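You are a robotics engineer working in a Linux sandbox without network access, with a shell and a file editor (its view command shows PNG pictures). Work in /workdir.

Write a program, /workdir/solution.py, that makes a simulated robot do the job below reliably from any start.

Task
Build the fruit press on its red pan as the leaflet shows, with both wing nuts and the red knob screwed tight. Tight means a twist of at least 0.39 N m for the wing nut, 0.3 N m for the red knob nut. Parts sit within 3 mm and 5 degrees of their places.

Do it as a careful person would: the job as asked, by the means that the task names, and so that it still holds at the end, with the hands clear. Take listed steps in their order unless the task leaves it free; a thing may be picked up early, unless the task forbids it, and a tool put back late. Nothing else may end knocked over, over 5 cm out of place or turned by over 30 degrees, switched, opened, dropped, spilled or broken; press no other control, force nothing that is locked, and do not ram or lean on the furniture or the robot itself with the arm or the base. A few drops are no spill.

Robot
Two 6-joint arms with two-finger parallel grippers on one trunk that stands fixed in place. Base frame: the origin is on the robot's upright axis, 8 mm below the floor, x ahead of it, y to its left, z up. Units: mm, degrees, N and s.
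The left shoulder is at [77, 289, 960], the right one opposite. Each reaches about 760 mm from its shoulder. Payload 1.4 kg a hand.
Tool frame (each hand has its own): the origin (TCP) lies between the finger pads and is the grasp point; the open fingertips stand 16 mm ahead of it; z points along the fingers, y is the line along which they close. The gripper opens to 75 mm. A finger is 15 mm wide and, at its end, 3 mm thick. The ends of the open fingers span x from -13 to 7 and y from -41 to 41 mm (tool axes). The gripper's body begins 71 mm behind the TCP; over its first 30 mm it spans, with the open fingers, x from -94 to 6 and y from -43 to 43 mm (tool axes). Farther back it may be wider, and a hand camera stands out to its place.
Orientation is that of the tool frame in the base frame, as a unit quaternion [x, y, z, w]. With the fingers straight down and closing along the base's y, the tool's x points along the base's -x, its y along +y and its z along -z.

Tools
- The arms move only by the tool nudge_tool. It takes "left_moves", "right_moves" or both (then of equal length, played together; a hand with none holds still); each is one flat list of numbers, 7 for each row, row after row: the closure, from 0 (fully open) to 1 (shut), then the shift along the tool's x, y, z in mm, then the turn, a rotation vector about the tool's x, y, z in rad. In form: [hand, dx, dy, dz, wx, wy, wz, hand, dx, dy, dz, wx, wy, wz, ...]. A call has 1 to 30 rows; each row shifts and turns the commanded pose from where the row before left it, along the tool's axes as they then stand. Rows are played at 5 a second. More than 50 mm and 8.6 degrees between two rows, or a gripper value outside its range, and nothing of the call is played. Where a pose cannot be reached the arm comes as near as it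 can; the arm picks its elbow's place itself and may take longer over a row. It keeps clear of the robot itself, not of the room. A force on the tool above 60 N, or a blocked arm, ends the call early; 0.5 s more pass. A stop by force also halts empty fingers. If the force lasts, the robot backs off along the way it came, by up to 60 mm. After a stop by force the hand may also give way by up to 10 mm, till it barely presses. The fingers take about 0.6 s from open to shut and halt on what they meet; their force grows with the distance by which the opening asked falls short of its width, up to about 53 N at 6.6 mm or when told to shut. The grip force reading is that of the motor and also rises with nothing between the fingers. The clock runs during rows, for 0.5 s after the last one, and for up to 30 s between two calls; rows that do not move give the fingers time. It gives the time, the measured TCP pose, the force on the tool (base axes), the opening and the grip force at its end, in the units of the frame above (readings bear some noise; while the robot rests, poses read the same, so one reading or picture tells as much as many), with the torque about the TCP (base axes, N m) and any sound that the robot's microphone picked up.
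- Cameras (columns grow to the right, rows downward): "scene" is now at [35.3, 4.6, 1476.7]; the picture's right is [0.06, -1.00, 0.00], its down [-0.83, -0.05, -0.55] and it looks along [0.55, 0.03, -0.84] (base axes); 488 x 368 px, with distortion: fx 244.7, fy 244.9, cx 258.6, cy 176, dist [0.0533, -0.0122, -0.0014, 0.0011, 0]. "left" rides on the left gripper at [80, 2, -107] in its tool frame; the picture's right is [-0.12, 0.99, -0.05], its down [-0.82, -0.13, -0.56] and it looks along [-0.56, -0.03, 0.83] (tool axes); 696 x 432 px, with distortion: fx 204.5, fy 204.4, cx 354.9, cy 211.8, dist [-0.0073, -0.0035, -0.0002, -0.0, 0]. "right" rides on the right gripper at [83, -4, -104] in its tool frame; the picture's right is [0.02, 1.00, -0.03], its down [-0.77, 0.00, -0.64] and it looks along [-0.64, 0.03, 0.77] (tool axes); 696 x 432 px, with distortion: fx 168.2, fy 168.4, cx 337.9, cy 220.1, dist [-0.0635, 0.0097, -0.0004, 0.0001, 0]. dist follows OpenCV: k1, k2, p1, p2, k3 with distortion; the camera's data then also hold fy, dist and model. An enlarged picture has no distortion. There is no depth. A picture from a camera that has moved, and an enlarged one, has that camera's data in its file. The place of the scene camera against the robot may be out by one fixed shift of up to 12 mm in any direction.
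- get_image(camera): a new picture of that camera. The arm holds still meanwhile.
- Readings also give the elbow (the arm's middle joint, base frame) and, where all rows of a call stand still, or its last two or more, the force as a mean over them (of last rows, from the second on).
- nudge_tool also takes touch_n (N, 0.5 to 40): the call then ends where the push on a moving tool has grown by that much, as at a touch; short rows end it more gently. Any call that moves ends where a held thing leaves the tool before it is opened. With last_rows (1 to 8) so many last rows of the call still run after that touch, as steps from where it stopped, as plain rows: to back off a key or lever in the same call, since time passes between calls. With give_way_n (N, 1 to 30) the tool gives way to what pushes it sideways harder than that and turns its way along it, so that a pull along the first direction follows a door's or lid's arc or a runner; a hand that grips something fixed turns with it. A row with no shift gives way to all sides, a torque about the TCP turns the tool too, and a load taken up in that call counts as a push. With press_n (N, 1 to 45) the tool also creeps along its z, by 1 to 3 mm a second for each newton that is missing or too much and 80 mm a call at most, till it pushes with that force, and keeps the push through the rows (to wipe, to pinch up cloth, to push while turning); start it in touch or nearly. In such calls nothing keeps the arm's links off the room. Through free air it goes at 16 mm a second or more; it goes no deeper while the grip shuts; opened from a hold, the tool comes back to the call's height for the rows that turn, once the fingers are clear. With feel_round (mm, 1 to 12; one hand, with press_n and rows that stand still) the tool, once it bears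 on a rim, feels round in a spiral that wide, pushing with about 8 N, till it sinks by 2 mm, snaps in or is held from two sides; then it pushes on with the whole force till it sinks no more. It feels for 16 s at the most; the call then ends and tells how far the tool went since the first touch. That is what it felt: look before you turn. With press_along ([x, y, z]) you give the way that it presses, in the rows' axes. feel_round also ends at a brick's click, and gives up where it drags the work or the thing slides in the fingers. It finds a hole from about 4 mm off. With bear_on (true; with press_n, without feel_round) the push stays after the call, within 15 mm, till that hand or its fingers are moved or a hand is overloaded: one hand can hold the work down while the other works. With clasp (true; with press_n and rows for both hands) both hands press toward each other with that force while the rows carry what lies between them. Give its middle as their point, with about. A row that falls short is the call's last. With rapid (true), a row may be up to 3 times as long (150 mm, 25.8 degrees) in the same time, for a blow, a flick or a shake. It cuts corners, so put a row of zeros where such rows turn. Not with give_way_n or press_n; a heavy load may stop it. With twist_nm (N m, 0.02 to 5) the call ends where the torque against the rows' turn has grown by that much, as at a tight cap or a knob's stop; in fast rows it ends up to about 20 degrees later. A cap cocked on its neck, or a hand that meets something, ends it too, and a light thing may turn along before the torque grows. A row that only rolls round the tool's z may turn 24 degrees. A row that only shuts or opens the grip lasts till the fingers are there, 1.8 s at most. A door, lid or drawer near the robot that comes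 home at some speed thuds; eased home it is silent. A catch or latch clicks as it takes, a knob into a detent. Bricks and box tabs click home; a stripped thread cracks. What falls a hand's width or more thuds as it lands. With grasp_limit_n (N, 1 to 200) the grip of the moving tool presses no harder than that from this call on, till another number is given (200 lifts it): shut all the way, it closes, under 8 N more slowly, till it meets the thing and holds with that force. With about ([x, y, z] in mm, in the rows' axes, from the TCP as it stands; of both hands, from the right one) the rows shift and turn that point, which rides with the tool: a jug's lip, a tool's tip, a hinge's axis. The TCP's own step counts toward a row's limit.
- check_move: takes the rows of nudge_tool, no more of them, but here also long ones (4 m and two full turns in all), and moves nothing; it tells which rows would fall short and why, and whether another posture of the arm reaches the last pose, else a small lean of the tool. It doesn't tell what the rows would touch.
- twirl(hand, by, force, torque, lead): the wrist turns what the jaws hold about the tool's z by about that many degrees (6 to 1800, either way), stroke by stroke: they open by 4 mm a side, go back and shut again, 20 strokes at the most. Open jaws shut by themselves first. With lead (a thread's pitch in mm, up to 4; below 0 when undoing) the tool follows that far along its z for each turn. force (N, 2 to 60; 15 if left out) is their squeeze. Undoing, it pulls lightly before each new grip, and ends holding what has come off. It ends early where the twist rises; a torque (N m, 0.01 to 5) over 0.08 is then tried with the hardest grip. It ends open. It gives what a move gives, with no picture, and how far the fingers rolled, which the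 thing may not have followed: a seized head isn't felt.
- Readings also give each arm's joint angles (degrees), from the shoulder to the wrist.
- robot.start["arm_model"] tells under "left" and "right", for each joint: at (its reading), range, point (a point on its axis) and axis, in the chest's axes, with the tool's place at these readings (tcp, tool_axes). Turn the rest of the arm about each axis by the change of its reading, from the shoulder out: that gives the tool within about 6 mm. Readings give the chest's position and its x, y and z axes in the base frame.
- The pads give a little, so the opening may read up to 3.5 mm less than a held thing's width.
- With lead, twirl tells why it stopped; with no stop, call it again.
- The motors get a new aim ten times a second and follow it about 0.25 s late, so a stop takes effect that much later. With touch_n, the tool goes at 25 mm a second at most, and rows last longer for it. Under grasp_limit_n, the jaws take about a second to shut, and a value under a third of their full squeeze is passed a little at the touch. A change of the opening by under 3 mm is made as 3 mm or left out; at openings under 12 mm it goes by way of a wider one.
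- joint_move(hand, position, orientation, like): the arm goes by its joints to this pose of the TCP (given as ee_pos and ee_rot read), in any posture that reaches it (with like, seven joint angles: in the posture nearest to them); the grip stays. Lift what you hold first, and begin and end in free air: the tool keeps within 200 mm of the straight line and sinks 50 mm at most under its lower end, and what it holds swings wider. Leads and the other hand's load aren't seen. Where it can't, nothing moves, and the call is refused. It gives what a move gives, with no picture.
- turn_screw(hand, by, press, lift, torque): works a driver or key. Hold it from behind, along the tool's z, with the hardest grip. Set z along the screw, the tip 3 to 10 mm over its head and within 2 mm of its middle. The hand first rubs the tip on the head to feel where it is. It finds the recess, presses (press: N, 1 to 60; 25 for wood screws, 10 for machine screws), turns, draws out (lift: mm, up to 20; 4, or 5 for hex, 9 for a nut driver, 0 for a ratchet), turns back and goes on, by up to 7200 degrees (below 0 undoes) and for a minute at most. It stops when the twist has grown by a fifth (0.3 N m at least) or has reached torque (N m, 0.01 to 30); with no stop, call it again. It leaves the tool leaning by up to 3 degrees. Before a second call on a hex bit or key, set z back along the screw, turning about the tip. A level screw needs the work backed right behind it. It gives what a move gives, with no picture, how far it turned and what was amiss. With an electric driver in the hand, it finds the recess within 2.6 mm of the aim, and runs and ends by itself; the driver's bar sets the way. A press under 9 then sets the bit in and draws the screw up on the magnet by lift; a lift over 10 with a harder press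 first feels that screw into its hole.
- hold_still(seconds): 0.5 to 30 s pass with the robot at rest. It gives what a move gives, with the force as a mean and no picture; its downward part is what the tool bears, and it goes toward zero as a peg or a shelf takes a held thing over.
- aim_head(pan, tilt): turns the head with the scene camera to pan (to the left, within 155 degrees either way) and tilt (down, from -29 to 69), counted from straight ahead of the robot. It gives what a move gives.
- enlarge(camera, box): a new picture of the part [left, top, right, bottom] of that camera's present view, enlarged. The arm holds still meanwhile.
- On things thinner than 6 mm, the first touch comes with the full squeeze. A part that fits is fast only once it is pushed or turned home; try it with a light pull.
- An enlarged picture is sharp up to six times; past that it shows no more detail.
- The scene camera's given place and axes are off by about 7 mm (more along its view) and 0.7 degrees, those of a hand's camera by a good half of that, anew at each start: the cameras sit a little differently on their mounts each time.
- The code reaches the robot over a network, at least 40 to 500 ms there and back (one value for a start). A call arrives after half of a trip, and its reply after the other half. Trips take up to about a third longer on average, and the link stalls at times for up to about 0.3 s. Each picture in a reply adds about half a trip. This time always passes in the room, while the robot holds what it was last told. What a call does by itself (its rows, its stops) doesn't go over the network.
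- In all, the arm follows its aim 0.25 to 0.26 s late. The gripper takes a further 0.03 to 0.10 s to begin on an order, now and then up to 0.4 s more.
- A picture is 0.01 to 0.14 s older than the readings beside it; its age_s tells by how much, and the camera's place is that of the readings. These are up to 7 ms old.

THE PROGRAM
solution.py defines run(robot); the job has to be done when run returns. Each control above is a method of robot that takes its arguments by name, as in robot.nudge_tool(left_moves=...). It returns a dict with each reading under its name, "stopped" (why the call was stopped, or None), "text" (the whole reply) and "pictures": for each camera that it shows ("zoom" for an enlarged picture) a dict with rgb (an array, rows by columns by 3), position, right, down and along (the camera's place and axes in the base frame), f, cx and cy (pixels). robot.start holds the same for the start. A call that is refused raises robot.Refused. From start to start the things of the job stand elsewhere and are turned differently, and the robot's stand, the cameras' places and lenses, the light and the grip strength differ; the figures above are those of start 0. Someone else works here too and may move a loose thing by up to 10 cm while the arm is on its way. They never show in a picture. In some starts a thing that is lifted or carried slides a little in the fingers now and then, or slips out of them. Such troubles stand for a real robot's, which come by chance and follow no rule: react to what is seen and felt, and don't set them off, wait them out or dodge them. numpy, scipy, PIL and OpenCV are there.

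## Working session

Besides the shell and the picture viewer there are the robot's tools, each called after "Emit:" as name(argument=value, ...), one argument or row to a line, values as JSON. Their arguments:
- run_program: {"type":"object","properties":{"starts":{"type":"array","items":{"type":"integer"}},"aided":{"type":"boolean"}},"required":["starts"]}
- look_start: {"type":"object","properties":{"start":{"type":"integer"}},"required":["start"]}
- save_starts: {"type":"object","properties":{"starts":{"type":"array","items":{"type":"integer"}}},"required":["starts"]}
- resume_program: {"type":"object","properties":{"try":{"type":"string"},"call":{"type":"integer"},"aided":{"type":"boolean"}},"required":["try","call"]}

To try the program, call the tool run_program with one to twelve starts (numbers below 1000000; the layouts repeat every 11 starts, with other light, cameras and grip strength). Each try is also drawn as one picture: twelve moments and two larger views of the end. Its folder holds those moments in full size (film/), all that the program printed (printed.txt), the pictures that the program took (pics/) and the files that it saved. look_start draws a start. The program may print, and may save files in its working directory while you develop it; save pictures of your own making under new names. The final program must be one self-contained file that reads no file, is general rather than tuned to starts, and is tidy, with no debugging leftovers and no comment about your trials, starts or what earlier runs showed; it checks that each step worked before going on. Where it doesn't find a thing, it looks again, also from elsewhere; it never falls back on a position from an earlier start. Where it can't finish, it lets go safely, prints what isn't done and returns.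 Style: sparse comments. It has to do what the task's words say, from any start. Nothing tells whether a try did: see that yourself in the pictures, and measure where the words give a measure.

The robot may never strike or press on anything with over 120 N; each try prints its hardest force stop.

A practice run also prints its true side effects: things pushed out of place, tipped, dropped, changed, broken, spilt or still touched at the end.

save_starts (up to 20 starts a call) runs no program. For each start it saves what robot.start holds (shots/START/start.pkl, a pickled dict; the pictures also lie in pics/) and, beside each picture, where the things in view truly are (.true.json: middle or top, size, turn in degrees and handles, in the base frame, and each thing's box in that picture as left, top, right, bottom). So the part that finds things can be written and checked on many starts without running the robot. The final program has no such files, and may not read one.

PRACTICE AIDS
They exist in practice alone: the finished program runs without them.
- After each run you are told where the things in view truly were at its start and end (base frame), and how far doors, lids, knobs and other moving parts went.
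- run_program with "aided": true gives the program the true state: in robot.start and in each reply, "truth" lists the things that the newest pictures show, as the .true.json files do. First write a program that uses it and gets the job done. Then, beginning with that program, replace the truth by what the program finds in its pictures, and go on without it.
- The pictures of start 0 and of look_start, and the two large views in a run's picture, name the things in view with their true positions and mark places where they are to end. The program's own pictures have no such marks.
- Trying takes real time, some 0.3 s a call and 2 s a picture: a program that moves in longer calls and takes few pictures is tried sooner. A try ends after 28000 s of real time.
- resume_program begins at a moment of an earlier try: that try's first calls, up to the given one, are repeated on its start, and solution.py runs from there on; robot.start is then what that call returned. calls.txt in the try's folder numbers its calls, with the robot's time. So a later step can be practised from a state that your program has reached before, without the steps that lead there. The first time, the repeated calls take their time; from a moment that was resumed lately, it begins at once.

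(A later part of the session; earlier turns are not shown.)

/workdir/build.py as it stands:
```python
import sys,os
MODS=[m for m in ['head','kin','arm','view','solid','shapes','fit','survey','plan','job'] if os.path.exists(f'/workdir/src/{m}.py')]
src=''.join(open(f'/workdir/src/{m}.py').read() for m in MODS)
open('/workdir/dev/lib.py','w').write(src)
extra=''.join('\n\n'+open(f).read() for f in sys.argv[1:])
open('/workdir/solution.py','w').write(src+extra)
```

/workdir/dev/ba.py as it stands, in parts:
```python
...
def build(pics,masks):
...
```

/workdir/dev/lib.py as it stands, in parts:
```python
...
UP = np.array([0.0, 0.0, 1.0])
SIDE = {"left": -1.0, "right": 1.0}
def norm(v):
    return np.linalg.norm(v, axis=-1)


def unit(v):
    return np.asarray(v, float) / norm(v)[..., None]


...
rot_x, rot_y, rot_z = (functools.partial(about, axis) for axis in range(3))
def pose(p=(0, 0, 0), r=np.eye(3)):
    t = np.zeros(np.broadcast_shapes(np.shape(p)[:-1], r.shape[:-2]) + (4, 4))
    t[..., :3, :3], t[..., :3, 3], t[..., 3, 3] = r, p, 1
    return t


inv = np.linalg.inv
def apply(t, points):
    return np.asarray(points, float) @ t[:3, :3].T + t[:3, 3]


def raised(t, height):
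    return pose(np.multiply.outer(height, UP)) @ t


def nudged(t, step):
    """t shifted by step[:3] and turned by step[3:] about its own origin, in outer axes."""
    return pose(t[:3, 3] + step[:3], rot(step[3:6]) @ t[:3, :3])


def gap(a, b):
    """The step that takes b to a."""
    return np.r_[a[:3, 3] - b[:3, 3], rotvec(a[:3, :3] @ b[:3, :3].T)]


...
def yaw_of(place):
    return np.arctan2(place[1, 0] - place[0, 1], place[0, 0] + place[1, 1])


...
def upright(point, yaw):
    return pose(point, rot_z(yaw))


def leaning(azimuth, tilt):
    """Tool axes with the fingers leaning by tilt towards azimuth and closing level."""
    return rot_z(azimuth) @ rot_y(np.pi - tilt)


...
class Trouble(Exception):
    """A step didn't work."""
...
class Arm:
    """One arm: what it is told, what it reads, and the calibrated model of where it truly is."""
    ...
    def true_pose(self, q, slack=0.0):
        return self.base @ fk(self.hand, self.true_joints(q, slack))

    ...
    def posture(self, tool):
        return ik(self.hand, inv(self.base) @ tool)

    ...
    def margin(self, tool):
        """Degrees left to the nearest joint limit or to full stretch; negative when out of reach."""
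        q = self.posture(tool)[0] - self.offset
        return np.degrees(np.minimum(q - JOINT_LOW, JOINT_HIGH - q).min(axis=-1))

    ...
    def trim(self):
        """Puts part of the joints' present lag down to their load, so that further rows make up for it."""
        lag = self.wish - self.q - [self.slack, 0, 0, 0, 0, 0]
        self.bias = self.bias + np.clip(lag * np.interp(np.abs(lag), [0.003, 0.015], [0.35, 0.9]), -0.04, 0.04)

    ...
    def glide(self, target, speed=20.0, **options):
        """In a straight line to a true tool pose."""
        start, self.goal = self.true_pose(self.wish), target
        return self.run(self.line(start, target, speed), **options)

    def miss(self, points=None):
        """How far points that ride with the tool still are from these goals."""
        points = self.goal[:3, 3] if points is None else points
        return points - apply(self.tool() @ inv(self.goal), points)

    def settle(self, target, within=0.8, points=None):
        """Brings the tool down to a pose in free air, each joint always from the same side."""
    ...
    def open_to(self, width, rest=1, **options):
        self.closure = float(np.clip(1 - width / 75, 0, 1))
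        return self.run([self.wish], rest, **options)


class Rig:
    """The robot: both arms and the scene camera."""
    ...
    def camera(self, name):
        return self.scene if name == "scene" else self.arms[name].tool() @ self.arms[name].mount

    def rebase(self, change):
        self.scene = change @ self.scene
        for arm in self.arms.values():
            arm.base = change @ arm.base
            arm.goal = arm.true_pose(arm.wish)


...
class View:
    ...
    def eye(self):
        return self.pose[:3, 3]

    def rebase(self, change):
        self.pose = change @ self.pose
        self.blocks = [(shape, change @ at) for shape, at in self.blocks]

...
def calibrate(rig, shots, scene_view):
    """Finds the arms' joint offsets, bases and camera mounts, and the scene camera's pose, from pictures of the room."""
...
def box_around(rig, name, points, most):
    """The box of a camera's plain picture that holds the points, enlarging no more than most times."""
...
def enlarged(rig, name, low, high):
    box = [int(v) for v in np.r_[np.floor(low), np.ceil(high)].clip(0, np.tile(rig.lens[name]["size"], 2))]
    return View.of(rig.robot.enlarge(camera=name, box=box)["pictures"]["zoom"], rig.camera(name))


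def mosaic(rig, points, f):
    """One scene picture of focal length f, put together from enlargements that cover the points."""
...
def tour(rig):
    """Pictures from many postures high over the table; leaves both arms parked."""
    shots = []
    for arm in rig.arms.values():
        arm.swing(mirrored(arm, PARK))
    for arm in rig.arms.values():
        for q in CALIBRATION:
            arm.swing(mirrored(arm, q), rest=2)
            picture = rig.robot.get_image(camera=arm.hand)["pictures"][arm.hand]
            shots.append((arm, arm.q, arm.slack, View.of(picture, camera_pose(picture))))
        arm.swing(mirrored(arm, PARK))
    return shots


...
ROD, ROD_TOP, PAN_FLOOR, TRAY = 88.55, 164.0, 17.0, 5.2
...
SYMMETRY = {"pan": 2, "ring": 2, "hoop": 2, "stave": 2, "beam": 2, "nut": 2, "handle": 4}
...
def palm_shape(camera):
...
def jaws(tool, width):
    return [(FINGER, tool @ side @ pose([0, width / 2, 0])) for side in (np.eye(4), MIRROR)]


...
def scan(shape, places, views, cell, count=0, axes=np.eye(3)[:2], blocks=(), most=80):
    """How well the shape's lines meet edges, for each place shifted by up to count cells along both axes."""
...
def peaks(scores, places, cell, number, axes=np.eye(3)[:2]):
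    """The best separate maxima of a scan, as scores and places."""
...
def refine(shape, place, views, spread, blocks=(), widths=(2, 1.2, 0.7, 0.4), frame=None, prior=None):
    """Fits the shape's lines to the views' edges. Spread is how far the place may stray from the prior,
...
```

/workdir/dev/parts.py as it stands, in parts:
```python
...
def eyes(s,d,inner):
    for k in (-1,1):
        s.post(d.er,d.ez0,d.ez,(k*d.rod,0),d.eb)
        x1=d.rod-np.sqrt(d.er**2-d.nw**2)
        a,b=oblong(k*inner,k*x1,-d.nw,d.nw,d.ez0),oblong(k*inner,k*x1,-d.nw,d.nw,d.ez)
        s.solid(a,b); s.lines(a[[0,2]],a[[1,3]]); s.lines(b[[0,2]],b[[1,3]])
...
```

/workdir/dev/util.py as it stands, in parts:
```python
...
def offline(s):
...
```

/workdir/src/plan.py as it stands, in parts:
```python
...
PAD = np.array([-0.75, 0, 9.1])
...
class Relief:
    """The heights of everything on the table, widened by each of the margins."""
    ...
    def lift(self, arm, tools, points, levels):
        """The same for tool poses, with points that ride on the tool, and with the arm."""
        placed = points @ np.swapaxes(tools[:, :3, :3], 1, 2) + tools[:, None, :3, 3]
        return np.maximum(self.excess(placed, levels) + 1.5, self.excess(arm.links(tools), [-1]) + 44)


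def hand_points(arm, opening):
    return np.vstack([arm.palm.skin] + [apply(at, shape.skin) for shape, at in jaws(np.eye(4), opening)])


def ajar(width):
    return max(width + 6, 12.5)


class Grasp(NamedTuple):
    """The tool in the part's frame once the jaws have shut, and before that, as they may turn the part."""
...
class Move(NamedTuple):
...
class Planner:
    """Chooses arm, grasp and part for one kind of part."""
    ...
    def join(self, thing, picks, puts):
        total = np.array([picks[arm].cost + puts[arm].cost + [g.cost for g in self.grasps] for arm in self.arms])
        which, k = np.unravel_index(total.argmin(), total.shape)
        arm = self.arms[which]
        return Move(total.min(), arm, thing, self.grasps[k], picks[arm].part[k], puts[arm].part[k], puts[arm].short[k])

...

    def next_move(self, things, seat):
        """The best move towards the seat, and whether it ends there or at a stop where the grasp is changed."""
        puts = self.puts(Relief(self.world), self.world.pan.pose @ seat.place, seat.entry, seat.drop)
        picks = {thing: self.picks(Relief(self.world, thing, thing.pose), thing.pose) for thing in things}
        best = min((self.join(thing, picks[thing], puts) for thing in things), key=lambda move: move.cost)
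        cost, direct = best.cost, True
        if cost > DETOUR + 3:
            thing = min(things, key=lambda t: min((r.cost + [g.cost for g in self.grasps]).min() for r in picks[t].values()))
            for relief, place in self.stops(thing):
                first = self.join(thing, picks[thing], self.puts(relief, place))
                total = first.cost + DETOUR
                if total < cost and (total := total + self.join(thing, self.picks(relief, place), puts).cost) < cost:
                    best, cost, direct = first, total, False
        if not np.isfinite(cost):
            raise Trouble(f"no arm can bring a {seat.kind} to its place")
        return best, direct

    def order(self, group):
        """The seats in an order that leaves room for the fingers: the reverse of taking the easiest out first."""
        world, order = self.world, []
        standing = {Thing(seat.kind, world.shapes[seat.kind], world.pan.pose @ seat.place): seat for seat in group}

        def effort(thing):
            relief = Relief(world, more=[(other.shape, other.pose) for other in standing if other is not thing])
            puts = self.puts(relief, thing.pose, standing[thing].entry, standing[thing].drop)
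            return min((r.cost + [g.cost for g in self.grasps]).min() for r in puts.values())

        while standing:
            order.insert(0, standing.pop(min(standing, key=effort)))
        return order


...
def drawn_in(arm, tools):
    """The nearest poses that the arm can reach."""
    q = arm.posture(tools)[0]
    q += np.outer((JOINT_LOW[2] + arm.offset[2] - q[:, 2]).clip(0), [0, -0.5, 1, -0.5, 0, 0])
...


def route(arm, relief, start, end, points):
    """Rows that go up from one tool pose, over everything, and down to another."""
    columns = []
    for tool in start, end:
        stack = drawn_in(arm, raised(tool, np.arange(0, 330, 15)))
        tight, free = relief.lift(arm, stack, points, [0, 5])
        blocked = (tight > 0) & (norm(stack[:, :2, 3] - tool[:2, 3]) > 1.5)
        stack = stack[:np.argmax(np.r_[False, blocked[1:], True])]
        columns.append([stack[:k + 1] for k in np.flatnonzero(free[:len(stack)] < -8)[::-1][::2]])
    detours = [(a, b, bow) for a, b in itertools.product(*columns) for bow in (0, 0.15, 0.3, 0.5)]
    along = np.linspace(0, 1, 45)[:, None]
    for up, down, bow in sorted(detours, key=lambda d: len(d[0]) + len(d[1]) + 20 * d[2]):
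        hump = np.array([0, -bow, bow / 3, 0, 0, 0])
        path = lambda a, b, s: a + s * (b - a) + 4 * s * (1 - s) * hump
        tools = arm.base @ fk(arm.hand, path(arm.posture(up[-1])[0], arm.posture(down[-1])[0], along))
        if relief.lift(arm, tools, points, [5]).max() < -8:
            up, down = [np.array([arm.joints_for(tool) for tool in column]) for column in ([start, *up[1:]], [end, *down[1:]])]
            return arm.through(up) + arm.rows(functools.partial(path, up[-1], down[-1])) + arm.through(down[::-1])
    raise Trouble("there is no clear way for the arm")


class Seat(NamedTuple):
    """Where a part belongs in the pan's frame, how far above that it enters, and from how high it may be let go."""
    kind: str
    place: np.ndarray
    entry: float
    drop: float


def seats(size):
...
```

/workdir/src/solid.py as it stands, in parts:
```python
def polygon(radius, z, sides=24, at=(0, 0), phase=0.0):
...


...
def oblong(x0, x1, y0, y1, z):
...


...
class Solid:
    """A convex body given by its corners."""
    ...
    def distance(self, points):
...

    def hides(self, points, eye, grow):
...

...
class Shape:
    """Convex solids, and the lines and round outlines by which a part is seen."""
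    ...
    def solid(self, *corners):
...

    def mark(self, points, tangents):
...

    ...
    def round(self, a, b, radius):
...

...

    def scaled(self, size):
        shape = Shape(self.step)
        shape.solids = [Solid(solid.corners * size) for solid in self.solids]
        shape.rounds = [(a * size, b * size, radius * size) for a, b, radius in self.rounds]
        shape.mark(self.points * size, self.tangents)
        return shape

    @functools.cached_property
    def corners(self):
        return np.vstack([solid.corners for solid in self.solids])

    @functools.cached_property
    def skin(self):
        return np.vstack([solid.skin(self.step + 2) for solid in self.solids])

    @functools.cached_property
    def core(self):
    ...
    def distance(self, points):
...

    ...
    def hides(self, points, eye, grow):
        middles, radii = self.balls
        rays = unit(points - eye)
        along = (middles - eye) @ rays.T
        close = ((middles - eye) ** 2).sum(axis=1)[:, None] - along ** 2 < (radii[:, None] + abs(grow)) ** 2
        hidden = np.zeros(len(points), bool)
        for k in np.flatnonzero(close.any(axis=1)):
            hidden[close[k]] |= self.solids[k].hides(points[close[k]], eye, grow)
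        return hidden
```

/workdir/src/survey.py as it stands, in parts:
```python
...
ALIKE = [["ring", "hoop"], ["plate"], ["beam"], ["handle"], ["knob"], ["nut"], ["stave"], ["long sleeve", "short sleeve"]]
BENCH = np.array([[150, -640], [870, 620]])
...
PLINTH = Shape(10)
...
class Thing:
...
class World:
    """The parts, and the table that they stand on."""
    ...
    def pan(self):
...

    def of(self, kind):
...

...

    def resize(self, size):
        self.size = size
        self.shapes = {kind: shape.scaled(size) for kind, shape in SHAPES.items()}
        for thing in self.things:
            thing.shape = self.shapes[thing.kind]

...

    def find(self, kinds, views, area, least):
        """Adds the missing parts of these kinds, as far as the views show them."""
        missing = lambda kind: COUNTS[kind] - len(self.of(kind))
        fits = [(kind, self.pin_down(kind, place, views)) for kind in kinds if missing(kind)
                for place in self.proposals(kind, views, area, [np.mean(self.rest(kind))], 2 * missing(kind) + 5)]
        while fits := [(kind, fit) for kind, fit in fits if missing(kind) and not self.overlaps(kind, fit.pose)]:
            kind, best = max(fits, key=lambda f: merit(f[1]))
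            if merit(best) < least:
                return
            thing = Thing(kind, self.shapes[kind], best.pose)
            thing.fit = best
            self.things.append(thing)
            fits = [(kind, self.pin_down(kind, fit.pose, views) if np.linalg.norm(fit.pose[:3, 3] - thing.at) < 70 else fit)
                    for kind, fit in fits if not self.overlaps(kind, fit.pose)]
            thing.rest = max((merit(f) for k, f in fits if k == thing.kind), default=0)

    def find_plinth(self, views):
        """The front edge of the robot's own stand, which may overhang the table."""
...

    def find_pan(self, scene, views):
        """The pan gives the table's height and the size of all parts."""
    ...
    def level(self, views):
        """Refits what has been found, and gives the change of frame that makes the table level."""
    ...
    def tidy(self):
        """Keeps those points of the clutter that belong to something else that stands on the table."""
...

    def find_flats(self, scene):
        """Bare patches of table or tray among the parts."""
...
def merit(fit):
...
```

```bash
cd /workdir && python3 - <<'E'
s=open('src/plan.py').read()
s=s.replace("def route(arm, relief, start, end, points):","def route(arm, relief, start, end, points, level=5):")
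s=s.replace("relief.lift(arm, stack, points, [0, 5])","relief.lift(arm, stack, points, [0, level])").replace("relief.lift(arm, tools, points, [5]).max() < -8","relief.lift(arm, tools, points, [level]).max() < -1.5 * level").replace("free[:len(stack)] < -8","free[:len(stack)] < -1.5 * level")
s=s.replace('''    raise Trouble("there is no clear way for the arm")''','''    if level > 2:
        return route(arm, relief, start, end, points, level - 1)
    raise Trouble("there is no clear way for the arm")''')
s=s.replace('''class Seat(''','''def lookout(arm, world):
    """A tool pose to one side, above everything, from which the hand's camera sees the press."""
    press = world.pan.at + 90 * UP
    spots = [[x, np.clip(press[1] - SIDE[arm.hand] * aside, -600, 600), world.table + 310]
             for x in (240, 290, 340) for aside in (380, 440)]
    tools = np.array([pose(spot, leaning(SIDE[arm.hand] * azimuth, tilt)) for spot in spots
                      for azimuth in np.radians(np.arange(10, 90, 8)) for tilt in np.radians([35, 43, 51, 59])])
    seen = unit((inv(tools) @ np.r_[press, 1])[:, :3] - arm.mount[:3, 3])
    return tools[np.argmin(norm(seen - unit([-0.35, 0, 1])) + (10 - arm.margin(tools)).clip(0))]


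class Seat(''')
open('src/plan.py','w').write(s)
s=open('src/solid.py').read()
s=s.replace('''    @functools.cached_property
    def corners(self):''','''    def add(self, other, place):
        self.solids += [Solid(apply(place, solid.corners)) for solid in other.solids]
        self.rounds += [(apply(place, a), apply(place, b), radius) for a, b, radius in other.rounds]
        self.mark(apply(place, other.points), other.tangents @ place[:3, :3].T)

    @functools.cached_property
    def corners(self):''')
s=s.replace('''            hidden[close[k]] |= self.solids[k].hides(points[close[k]], eye, grow)
''','''            if self.solids[k].distance(eye) > 3:
                hidden[close[k]] |= self.solids[k].hides(points[close[k]], eye, grow)
''')
open('src/solid.py','w').write(s)
s=open('src/survey.py').read()
s=s.replace('''    def resize(self''','''    def built(self):
        return [thing for thing in self.things if thing is self.pan or thing.seat]

    def press(self):
        """The pan and what has been put on it, as one shape in the pan's frame."""
        shape = Shape()
        for thing in self.built():
            shape.add(thing.shape, inv(self.pan.pose) @ thing.pose)
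        return shape

    def move_press(self, place):
        change = place @ inv(self.pan.pose)
        for thing in self.built():
            thing.pose = change @ thing.pose

    def resize(self''')
s=s.replace("def find(self, kinds, views, area, least):","def find(self, kinds, views, area, least, spare=5):").replace("2 * missing(kind) + 5)]","2 * missing(kind) + spare)]")
open('src/survey.py','w').write(s)
E
cat > src/job.py <<'E'


HOVER = 8.0
FLAT = [5, 5, 0.01, 0.0001, 0.0001, 0.05]


class Eyes:
    """Everything that is found out by looking."""

    def __init__(self, rig, world):
        self.rig, self.world = rig, world

    def overview(self):
        return mosaic(self.rig, np.vstack([oblong(230, 850, -600, 600, self.world.table + z) for z in (0, 90)]), 950)

    def survey(self):
        rig, world = self.rig, self.world
        shots, scene = tour(rig), self.overview()
        world.clutter = calibrate(rig, shots, scene)
        for arm, _, _, view in shots:
            tool = view.pose @ inv(arm.mount)
            view.blocks = jaws(tool, arm.width) + [(arm.palm, tool)]
        views = [scene] + [view for _, _, _, view in shots]
        world.find_plinth(views)
        for view in views:
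            view.blocks.append((PLINTH, world.plinth))
        world.find_pan(scene, views)
        rig.rebase(world.level(views))
        for kinds in ALIKE[:3]:
            world.find(kinds, views, BENCH, 0.4)
        rig.rebase(world.level(views))
        for least, spare in (0.47, 5), (0.3, 25):
            for kinds in ALIKE:
                world.find(kinds, views, BENCH, least, spare)
        world.tidy()
        world.find_flats(scene)

    def look(self, points, names=("scene", *SIDE)):
        """Enlarged views of the points from those cameras that face them."""
        rig, views = self.rig, []
        blocks = [(PLINTH, self.world.plinth)] + [block for arm in rig.arms.values() for block in arm.blocks()]
        for name in names:
            x, y, depth = apply(inv(rig.camera(name)), points.mean(axis=0))
            if np.all(np.abs([x, y]) * rig.lens[name]["f"] < 0.6 * depth * np.array(rig.lens[name]["size"])):
                views.append(enlarged(rig, name, *box_around(rig, name, points, 6)))
                views[-1].blocks = blocks
        return views

    def anchor(self, views):
        """Follows the press if it has moved, and corrects each view so that the press fits it."""
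        world = self.world
        press, blocks, place = world.press(), world.blocks(*world.built()), world.pan.pose
        places = [place @ upright([0, 0, 0], yaw) for yaw in np.radians([0, -2, 2, -4, 4])]
        start = peaks(scan(press, places, views, 1.5, 10, blocks=blocks, most=150), places, 1.5, 1)[0][1]
        fit = refine(press, start, views, FLAT, blocks, (2, 1.2, 0.7))
        if norm(gap(fit.pose, place) * [1, 1, 1, 0, 0, 90]) > 1 and merit(fit) > 0.15:
            world.move_press(place := fit.pose)
        for view in views:
            seen = refine(press, place, [view], [0.7] * 3 + [0.003] * 3, blocks, (1.5, 0.8, 0.5), view.pose)
            view.pose = place @ inv(seen.pose) @ view.pose
        return fit

    def in_hand(self, arm, thing, views):
        """Where a held part is; it can only have slid and turned between the pads."""
        frame, blocks = arm.tool() @ pose(PAD), self.world.blocks(thing)
        step = 2.5 / norm(thing.corners() - frame[:3, 3]).max()
        tips = np.array([0, 1, -1, 2, -2, 3, -3, 4, -4, 5, -5]) * step
        places = frame @ pose(r=rot_y(tips)) @ inv(frame) @ thing.pose
        axes = frame[:3, ::2].T
        scores = scan(thing.shape, places, views, 1.2, 10, axes, blocks)
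        scores -= 0.003 * (np.hypot(*np.mgrid[-10:11, -10:11]) + np.abs(tips / step)[:, None, None])
        start = peaks(scores, places, 1.2, 1, axes)[0][1]
        return refine(thing.shape, start, views, [3, 1.5, 3, 0.03, 0.06, 0.03], blocks, frame=frame)

    def standing(self, thing, views, place=None):
        """Where a part stands that should be within a few millimetres of a place."""
        place, blocks = thing.pose if place is None else place, self.world.blocks(thing)
        step = 2 / norm(thing.shape.corners[:, :2]).max()
        places = [nudged(place, np.r_[0, 0, 0, 0, 0, k * step]) for k in ((0, -1, 1) if thing.kind in SYMMETRY else (0,))]
        scores = scan(thing.shape, places, views, 1.2, 5, blocks=blocks) - 0.004 * np.hypot(*np.mgrid[-5:6, -5:6])
        return refine(thing.shape, peaks(scores, places, 1.2, 1)[0][1], views, [2, 2, 0.7, 0.004, 0.004, 0.1], blocks)

    def seated(self, thing, place):
        """Where a part is that should have slid down to a place."""
        views = self.look(np.vstack([apply(raised(place, z), thing.shape.corners) for z in (-15, 25)]))
        self.anchor(views)
        blocks, places = self.world.blocks(thing), raised(place, np.arange(0, 27, 1.5))
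        scores = scan(thing.shape, places, views, 1.2, 2, blocks=blocks)
        return refine(thing.shape, peaks(scores, places, 1.2, 1)[0][1], views, [1, 1, 3, 0.03, 0.03, 0.03], blocks)


class Job:
    def __init__(self, robot):
        self.rig, self.world = Rig(robot), World()
        self.eyes = Eyes(self.rig, self.world)
        self.move = self.grip = None

    def tool_for(self, place, height=0.0):
        return raised(place, height) @ self.grip

    def check(self, stopped):
        """After a motion: follows the held part, and complains if it is gone or the arm was stopped."""
        if self.move:
            arm, thing = self.move.arm, self.move.thing
            thing.pose = arm.tool() @ inv(self.grip)
            if not -5 < arm.width - self.move.grasp.width < 3.5:
                raise Trouble(f"the {thing.kind} is not in the fingers as it should be")
        if stopped:
            raise Trouble(f"the arm was stopped ({stopped})")

    def travel(self, arm, target):
        points, load = hand_points(arm, max(arm.width, 75 * (1 - arm.closure))), None
        if self.move and self.move.arm is arm:
            load = self.move.thing
            points = np.vstack([points, apply(inv(self.grip), load.shape.skin)])
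        rows = route(arm, Relief(self.world, load), arm.true_pose(arm.wish), target, points)
        arm.goal = target
        self.check(arm.run(rows))

    def stand_by(self, *but):
        for arm in self.rig.arms.values():
            target = lookout(arm, self.world)
            if arm not in but and norm(gap(target, arm.tool())[:3]) > 70:
                self.travel(arm, target)
                arm.open_to(75)

    def pick(self, move):
        arm, thing, grasp = move.arm, move.thing, move.grasp
        self.stand_by(arm)
        thing.pose = move.source
        height = thing.corners()[:, 2].max() - apply(thing.pose @ grasp.approach, PAD)[2] + 20
        arm.open_to(grasp.opening)
        self.travel(arm, raised(thing.pose, height) @ grasp.approach)
        around = np.vstack([thing.corners() + shift for shift in 10 * polygon(1, 0, 4)])
        fit = self.eyes.standing(thing, self.eyes.look(around, (arm.hand, "scene")))
        if merit(fit) < 0.2:
            raise Trouble(f"the {thing.kind} is no longer where it was")
        thing.pose = fit.pose
        arm.settle(raised(thing.pose, height) @ grasp.approach, 1.5)
        arm.trim()
        self.check(arm.glide(thing.pose @ grasp.approach, 10))
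        arm.open_to(0, 3)
        slip = arm.miss() @ arm.goal[:3, :3] * [1, 0, 1]
        self.move, self.grip = move, grasp.tool @ pose(-slip)
        self.check(None)

    def sight(self, anchored=True):
        """Measures how the part sits in the hand."""
        arm, thing = self.move.arm, self.move.thing
        self.check(None)
        views = self.eyes.look(np.vstack([thing.corners() + shift for shift in [*polygon(12, -25, 4), 5 * UP]]))
        if anchored:
            self.eyes.anchor(views)
        fit = self.eyes.in_hand(arm, thing, views)
        if merit(fit) < 0.15:
            raise Trouble(f"the {thing.kind} can't be seen in the fingers")
        change = norm(apply(fit.pose, thing.shape.corners) - thing.corners()).max()
        thing.pose, self.grip = fit.pose, inv(fit.pose) @ arm.tool()
        return change

    def sink(self, height, speed):
        """Lowers the part to a height above its target; tells how far short of that it stays."""
        arm = self.move.arm
        self.check(arm.glide(self.tool_for(self.move.target, height), speed))
        return -arm.miss()[2]

    def aim(self, height, within=0.8):
        """Holds the part over its target."""
        move = self.move
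        tips = [[-ROD, 0, 0], [ROD, 0, 0]] if move.thing.kind in ("ring", "hoop", "beam") else [[0, 0, 0]]
        move.arm.settle(self.tool_for(move.target, height), within, apply(raised(move.target, height), tips))

    def let_go(self):
        arm, thing, width = self.move.arm, self.move.thing, self.move.grasp.width
        self.move = None
        arm.open_to(ajar(width), 2)
        depth = thing.corners()[:, 2].max() - apply(arm.tool(), PAD)[2]
        self.check(arm.glide(drawn_in(arm, raised(arm.goal, [depth + 22]))[0], 10))

    def put_down(self):
        """Stands the part on the table."""
        move = self.move
        self.travel(move.arm, self.tool_for(move.target, 25))
        self.sight(False)
        self.aim(12, 2)
        self.sink(-2.5, 4)
        self.let_go()
        move.thing.pose = move.target

    def insert(self, seat):
        move = self.move
        self.travel(move.arm, self.tool_for(move.target, seat.entry + HOVER + 6))
        for attempt in range(6):
            if self.sight() > 3:
                self.aim(seat.entry + HOVER, 2)
                self.sight()
            self.aim(seat.entry + HOVER)
            height = max(seat.entry - 10, move.short)
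            if self.sink(height, 4) < 5:
                break
            self.sink(seat.entry + HOVER, 8)
        else:
            raise Trouble(f"the {seat.kind} doesn't go in")
        end = move.short if move.short > 0.5 else -1.5
        for height in np.linspace(height, end, int((height - end) / 40) + 2)[1:]:
            if self.sink(height, 10) > 7:
                raise Trouble(f"the {seat.kind} is stuck")
        self.let_go()

    def fill(self, planner, seat):
        while True:
            move, direct = planner.next_move([thing for thing in self.world.of(seat.kind) if not thing.seat], seat)
            self.pick(move)
            if direct:
                break
            self.put_down()
        self.insert(seat)
        move.thing.pose = move.target
        fit = self.eyes.seated(move.thing, move.target)
        move.thing.pose, move.thing.seat = fit.pose, seat
E
cat > dev/hook.py <<'E'
import pickle, time, traceback, os
np.set_printoptions(precision=1, suppress=True, linewidth=220)
LOG = open('log.txt', 'w', buffering=1); T0 = time.time()
class Spy:
    def __init__(s, robot, n=0): s._r, s.start, s.Refused, s.n, s.t, s.truth = robot, robot.start, robot.Refused, n, 0, None
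    def __getattr__(s, name):
        def call(**k):
            r = getattr(s._r, name)(**k); s.n += 1; s.t = r.get('time_s', s.t); s.last = r
            if r.get('truth'): s.truth = r['truth']
            extra = [l for l in r['text'].split('\n') if not l.startswith(('time_s', 'left_', 'right_', 'chest', 'head pan', 'left joints', 'right joints', 'truth'))]
            if name not in ('enlarge', 'get_image') and (r.get('stopped') or extra): log('  !!', name, r.get('stopped'), str(extra)[:300])
            return r
        return call
SPY = None
def log(*a): print(f'{SPY.n:4d} {SPY.t:5.0f} {time.time()-T0:5.0f}', *a, file=LOG)
def pg(a, b):
    g = gap(a, b); return f'{g[:3]}{np.degrees(g[3:])}'
def after(cls, name, fn):
    old = getattr(cls, name)
    def new(s, *a, **k):
        r = old(s, *a, **k); fn(s, r, *a); return r
    setattr(cls, name, new)
def vd(v): return dict(jpg=cv2.imencode('.jpg', v.rgb, [1, 93])[1], f=v.f, centre=v.centre, pose=v.pose)
def state(job):
    w, rig = job.world, job.rig; m = job.move
    return dict(n=SPY.n, scene=rig.scene, lens=rig.lens, arms={h: {k: v for k, v in a.__dict__.items() if k not in ('rig', 'palm')} for h, a in rig.arms.items()},
        world={k: getattr(w, k) for k in ('size', 'table', 'clutter', 'flats', 'plinth')}, things=[(t.kind, t.pose, t.seat and tuple(t.seat)) for t in w.things], grip=job.grip,
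        move=m and (m.cost, m.arm.hand, w.things.index(m.thing), tuple(m.grasp), *m[4:]))
def save(job, tag=''):
    pickle.dump(state(job), open(f'state{SPY.n}.pkl', 'wb')); log('STATE', SPY.n, tag)
def restore(robot, S):
    job = Job.__new__(Job); rig = job.rig = Rig.__new__(Rig); w = job.world = World(); rig.robot, rig.scene, rig.lens, rig.arms, rig.reply = robot, S['scene'], S['lens'], {}, None
    for h, d in S['arms'].items():
        a = rig.arms[h] = Arm.__new__(Arm); a.__dict__.update(d); a.rig = rig; a.palm = palm_shape(a.mount[:3, 3])
    w.__dict__.update(S['world']); w.resize(w.size)
    for k, p, s in S['things']:
        t = Thing(k, w.shapes[k], p); w.things.append(t)
        t.seat = s and min((x for g in seats(w.size) for x in g if x.kind == k), key=lambda x: norm(x.place[:3, 3] - s[1][:3, 3]))
    m = S['move']; job.move = m and Move(m[0], rig.arms[m[1]], w.things[m[2]], Grasp(*m[3]), *m[4:]); job.grip = S['grip']; job.eyes = Eyes(rig, w)
    return job
JOB = None; VIEWS = []
def keep(tag, thing, fit):
    pickle.dump(dict(views=[vd(v) for v in VIEWS], state=state(JOB), thing=JOB.world.things.index(thing), fit=tuple(fit), truth=SPY.truth), open(f'look{SPY.n}_{tag}.pkl', 'wb'))
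def qual(fit): return f'q{fit.quality:.2f} s{fit.seen:.1f}'
def _look(s, r, *a): VIEWS[:] = r
after(Eyes, 'look', _look)
after(Eyes, 'survey', lambda s, r: log('survey size %.3f' % s.world.size, len(s.world.things), ' '.join(f'{t.kind[:3]}{merit(t.fit):.2f}' for t in s.world.things if hasattr(t, 'fit'))))
after(Eyes, 'anchor', lambda s, r, v: log('    anchor', qual(r), pg(r.pose, s.world.pan.pose)))
after(World, 'move_press', lambda s, r, p: log('    PRESS MOVED', p[:3, 3], np.degrees(yaw_of(p)).round(1)))
after(Eyes, 'in_hand', lambda s, r, a, t, v: (log('    in_hand', qual(r), pg(inv(a.tool()) @ r.pose, inv(a.tool()) @ t.pose)), keep('hand', t, r)))
after(Eyes, 'standing', lambda s, r, t, *a: (log('    standing', qual(r), pg(r.pose, t.pose)), keep('stand', t, r)))
after(Eyes, 'seated', lambda s, r, t, p: (log('  SEATED', t.kind, qual(r), pg(inv(p) @ r.pose, np.eye(4))), keep('seat', t, r)))
after(Planner, 'next_move', lambda s, r, *a: log('MOVE', r[0].thing.kind, r[0].thing.at, r[0].arm.hand, 'direct' if r[1] else 'STAGE', f'cost {r[0].cost:.1f} tilt {np.degrees(np.arcsin(-r[0].grasp.tool[2,0])):.0f} w {r[0].grasp.width:.1f} short {r[0].short:.1f}'))
after(Job, 'pick', lambda s, r, m: log('    gripped', m.arm.width, m.arm.miss(), m.arm.force))
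after(Job, 'aim', lambda s, r, *a: log('    aimed', s.move.arm.miss(), s.move.arm.force))
after(Job, 'sink', lambda s, r, h, *a: log(f'    sink {h:.1f}', s.move.arm.miss(), s.move.arm.force, s.move.arm.width))
def begin(robot, resume=None):
    global SPY, JOB
    S = resume and pickle.load(open(resume, 'rb'))
    SPY = Spy(robot, S['n'] if S else 0)
    JOB = restore(SPY, S) if S else Job(SPY)
    return JOB
E
cat > tmp/t8.py <<'E'
def run(robot):
    job=begin(robot)
    try:
        job.eyes.survey(); save(job)
        for group in seats(job.world.size)[:7]:
            P=Planner(job.rig,job.world,group[0].kind)
            for seat in P.order(group):
                job.fill(P,seat); save(job)
    except Exception as e:
        log(traceback.format_exc()); print(repr(e)); save(job)
E
python3 build.py dev/hook.py tmp/t8.py && python3 -c "
import sys; sys.path.insert(0,'dev')
from util import *
for s in range(11):
    rig,w=offline(s)
    for a in rig.arms.values():
        T=lookout(a,w); print(s,T[:3,3].round(),np.degrees(a.posture(T)[0]).round(),unit(apply(inv(T@a.mount),w.pan.at+90*UP)),end=' ')
    print()
"
```

```text
0 [ 340.  461. 1057.] [50.  3. 94. 74. 58. 78.] [-0.34 -0.34  0.88] 0 [ 340. -299. 1057.] [-19.  -8. 102.  73. -49. -71.] [-0.02 -0.35  0.94] 
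1 [ 340.  226. 1058.] [ 6. -4. 98. 75. 50. 74.] [-0.13 -0.33  0.93] 1 [ 290. -534. 1058.] [-63.   3.  90.  77. -49. -76.] [ 0.66 -0.33  0.67] 
2 [ 340.  280. 1040.] [ 17.  -6. 103.  75.  50.  79.] [ 0.06 -0.33  0.94] 2 [ 290. -480. 1040.] [-55.  -3. 100.  73. -49. -77.] [ 0.39 -0.25  0.89] 
3 [ 340.  524. 1034.] [51. 12. 81. 76. 41. 72.] [-0.46 -0.25  0.85] 3 [ 240. -236. 1034.] [ -6. -41. 125.  63. -40. -44.] [-0.   -0.35  0.94] 
4 [ 340.  321. 1051.] [19. -6. 97. 71. 39. 62.] [-0.28 -0.24  0.93] 4 [ 340. -439. 1051.] [-45.  -1.  94.  75. -49. -73.] [ 0.52 -0.3   0.8 ] 
5 [ 240.  220. 1036.] [  3. -39. 125.  65.  43.  49.] [ 0.04 -0.29  0.96] 5 [ 340. -540. 1036.] [-54.  14.  82.  72. -49. -74.] [ 0.45 -0.34  0.82] 
6 [ 340.  294. 1054.] [ 18.  -7. 102.  70.  49.  69.] [-0.28 -0.26  0.92] 6 [ 340. -466. 1054.] [-49.   4.  90.  79. -50. -79.] [ 0.46 -0.34  0.82] 
7 [ 340.  499. 1055.] [47.  8. 84. 74. 40. 68.] [-0.36 -0.18  0.92] 7 [ 290. -261. 1055.] [-14. -21. 112.  70. -47. -63.] [-0.06 -0.33  0.94] 
8 [ 340.  504. 1056.] [50.  6. 88. 71. 48. 69.] [-0.4  -0.32  0.86] 8 [ 340. -256. 1056.] [-11. -13. 106.  65. -46. -59.] [ 0.   -0.25  0.97] 
9 [ 290.  534. 1060.] [67.  4. 93. 75. 57. 80.] [-0.49 -0.37  0.79] 9 [ 240. -226. 1060.] [ -3. -36. 119.  67. -43. -49.] [-0.06 -0.27  0.96] 
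10 [ 340.  514. 1060.] [53.  9. 84. 75. 49. 74.] [-0.3  -0.4   0.87] 10 [ 340. -246. 1060.] [ -8. -12. 106.  60. -45. -55.] [-0.01 -0.23  0.97] 
```

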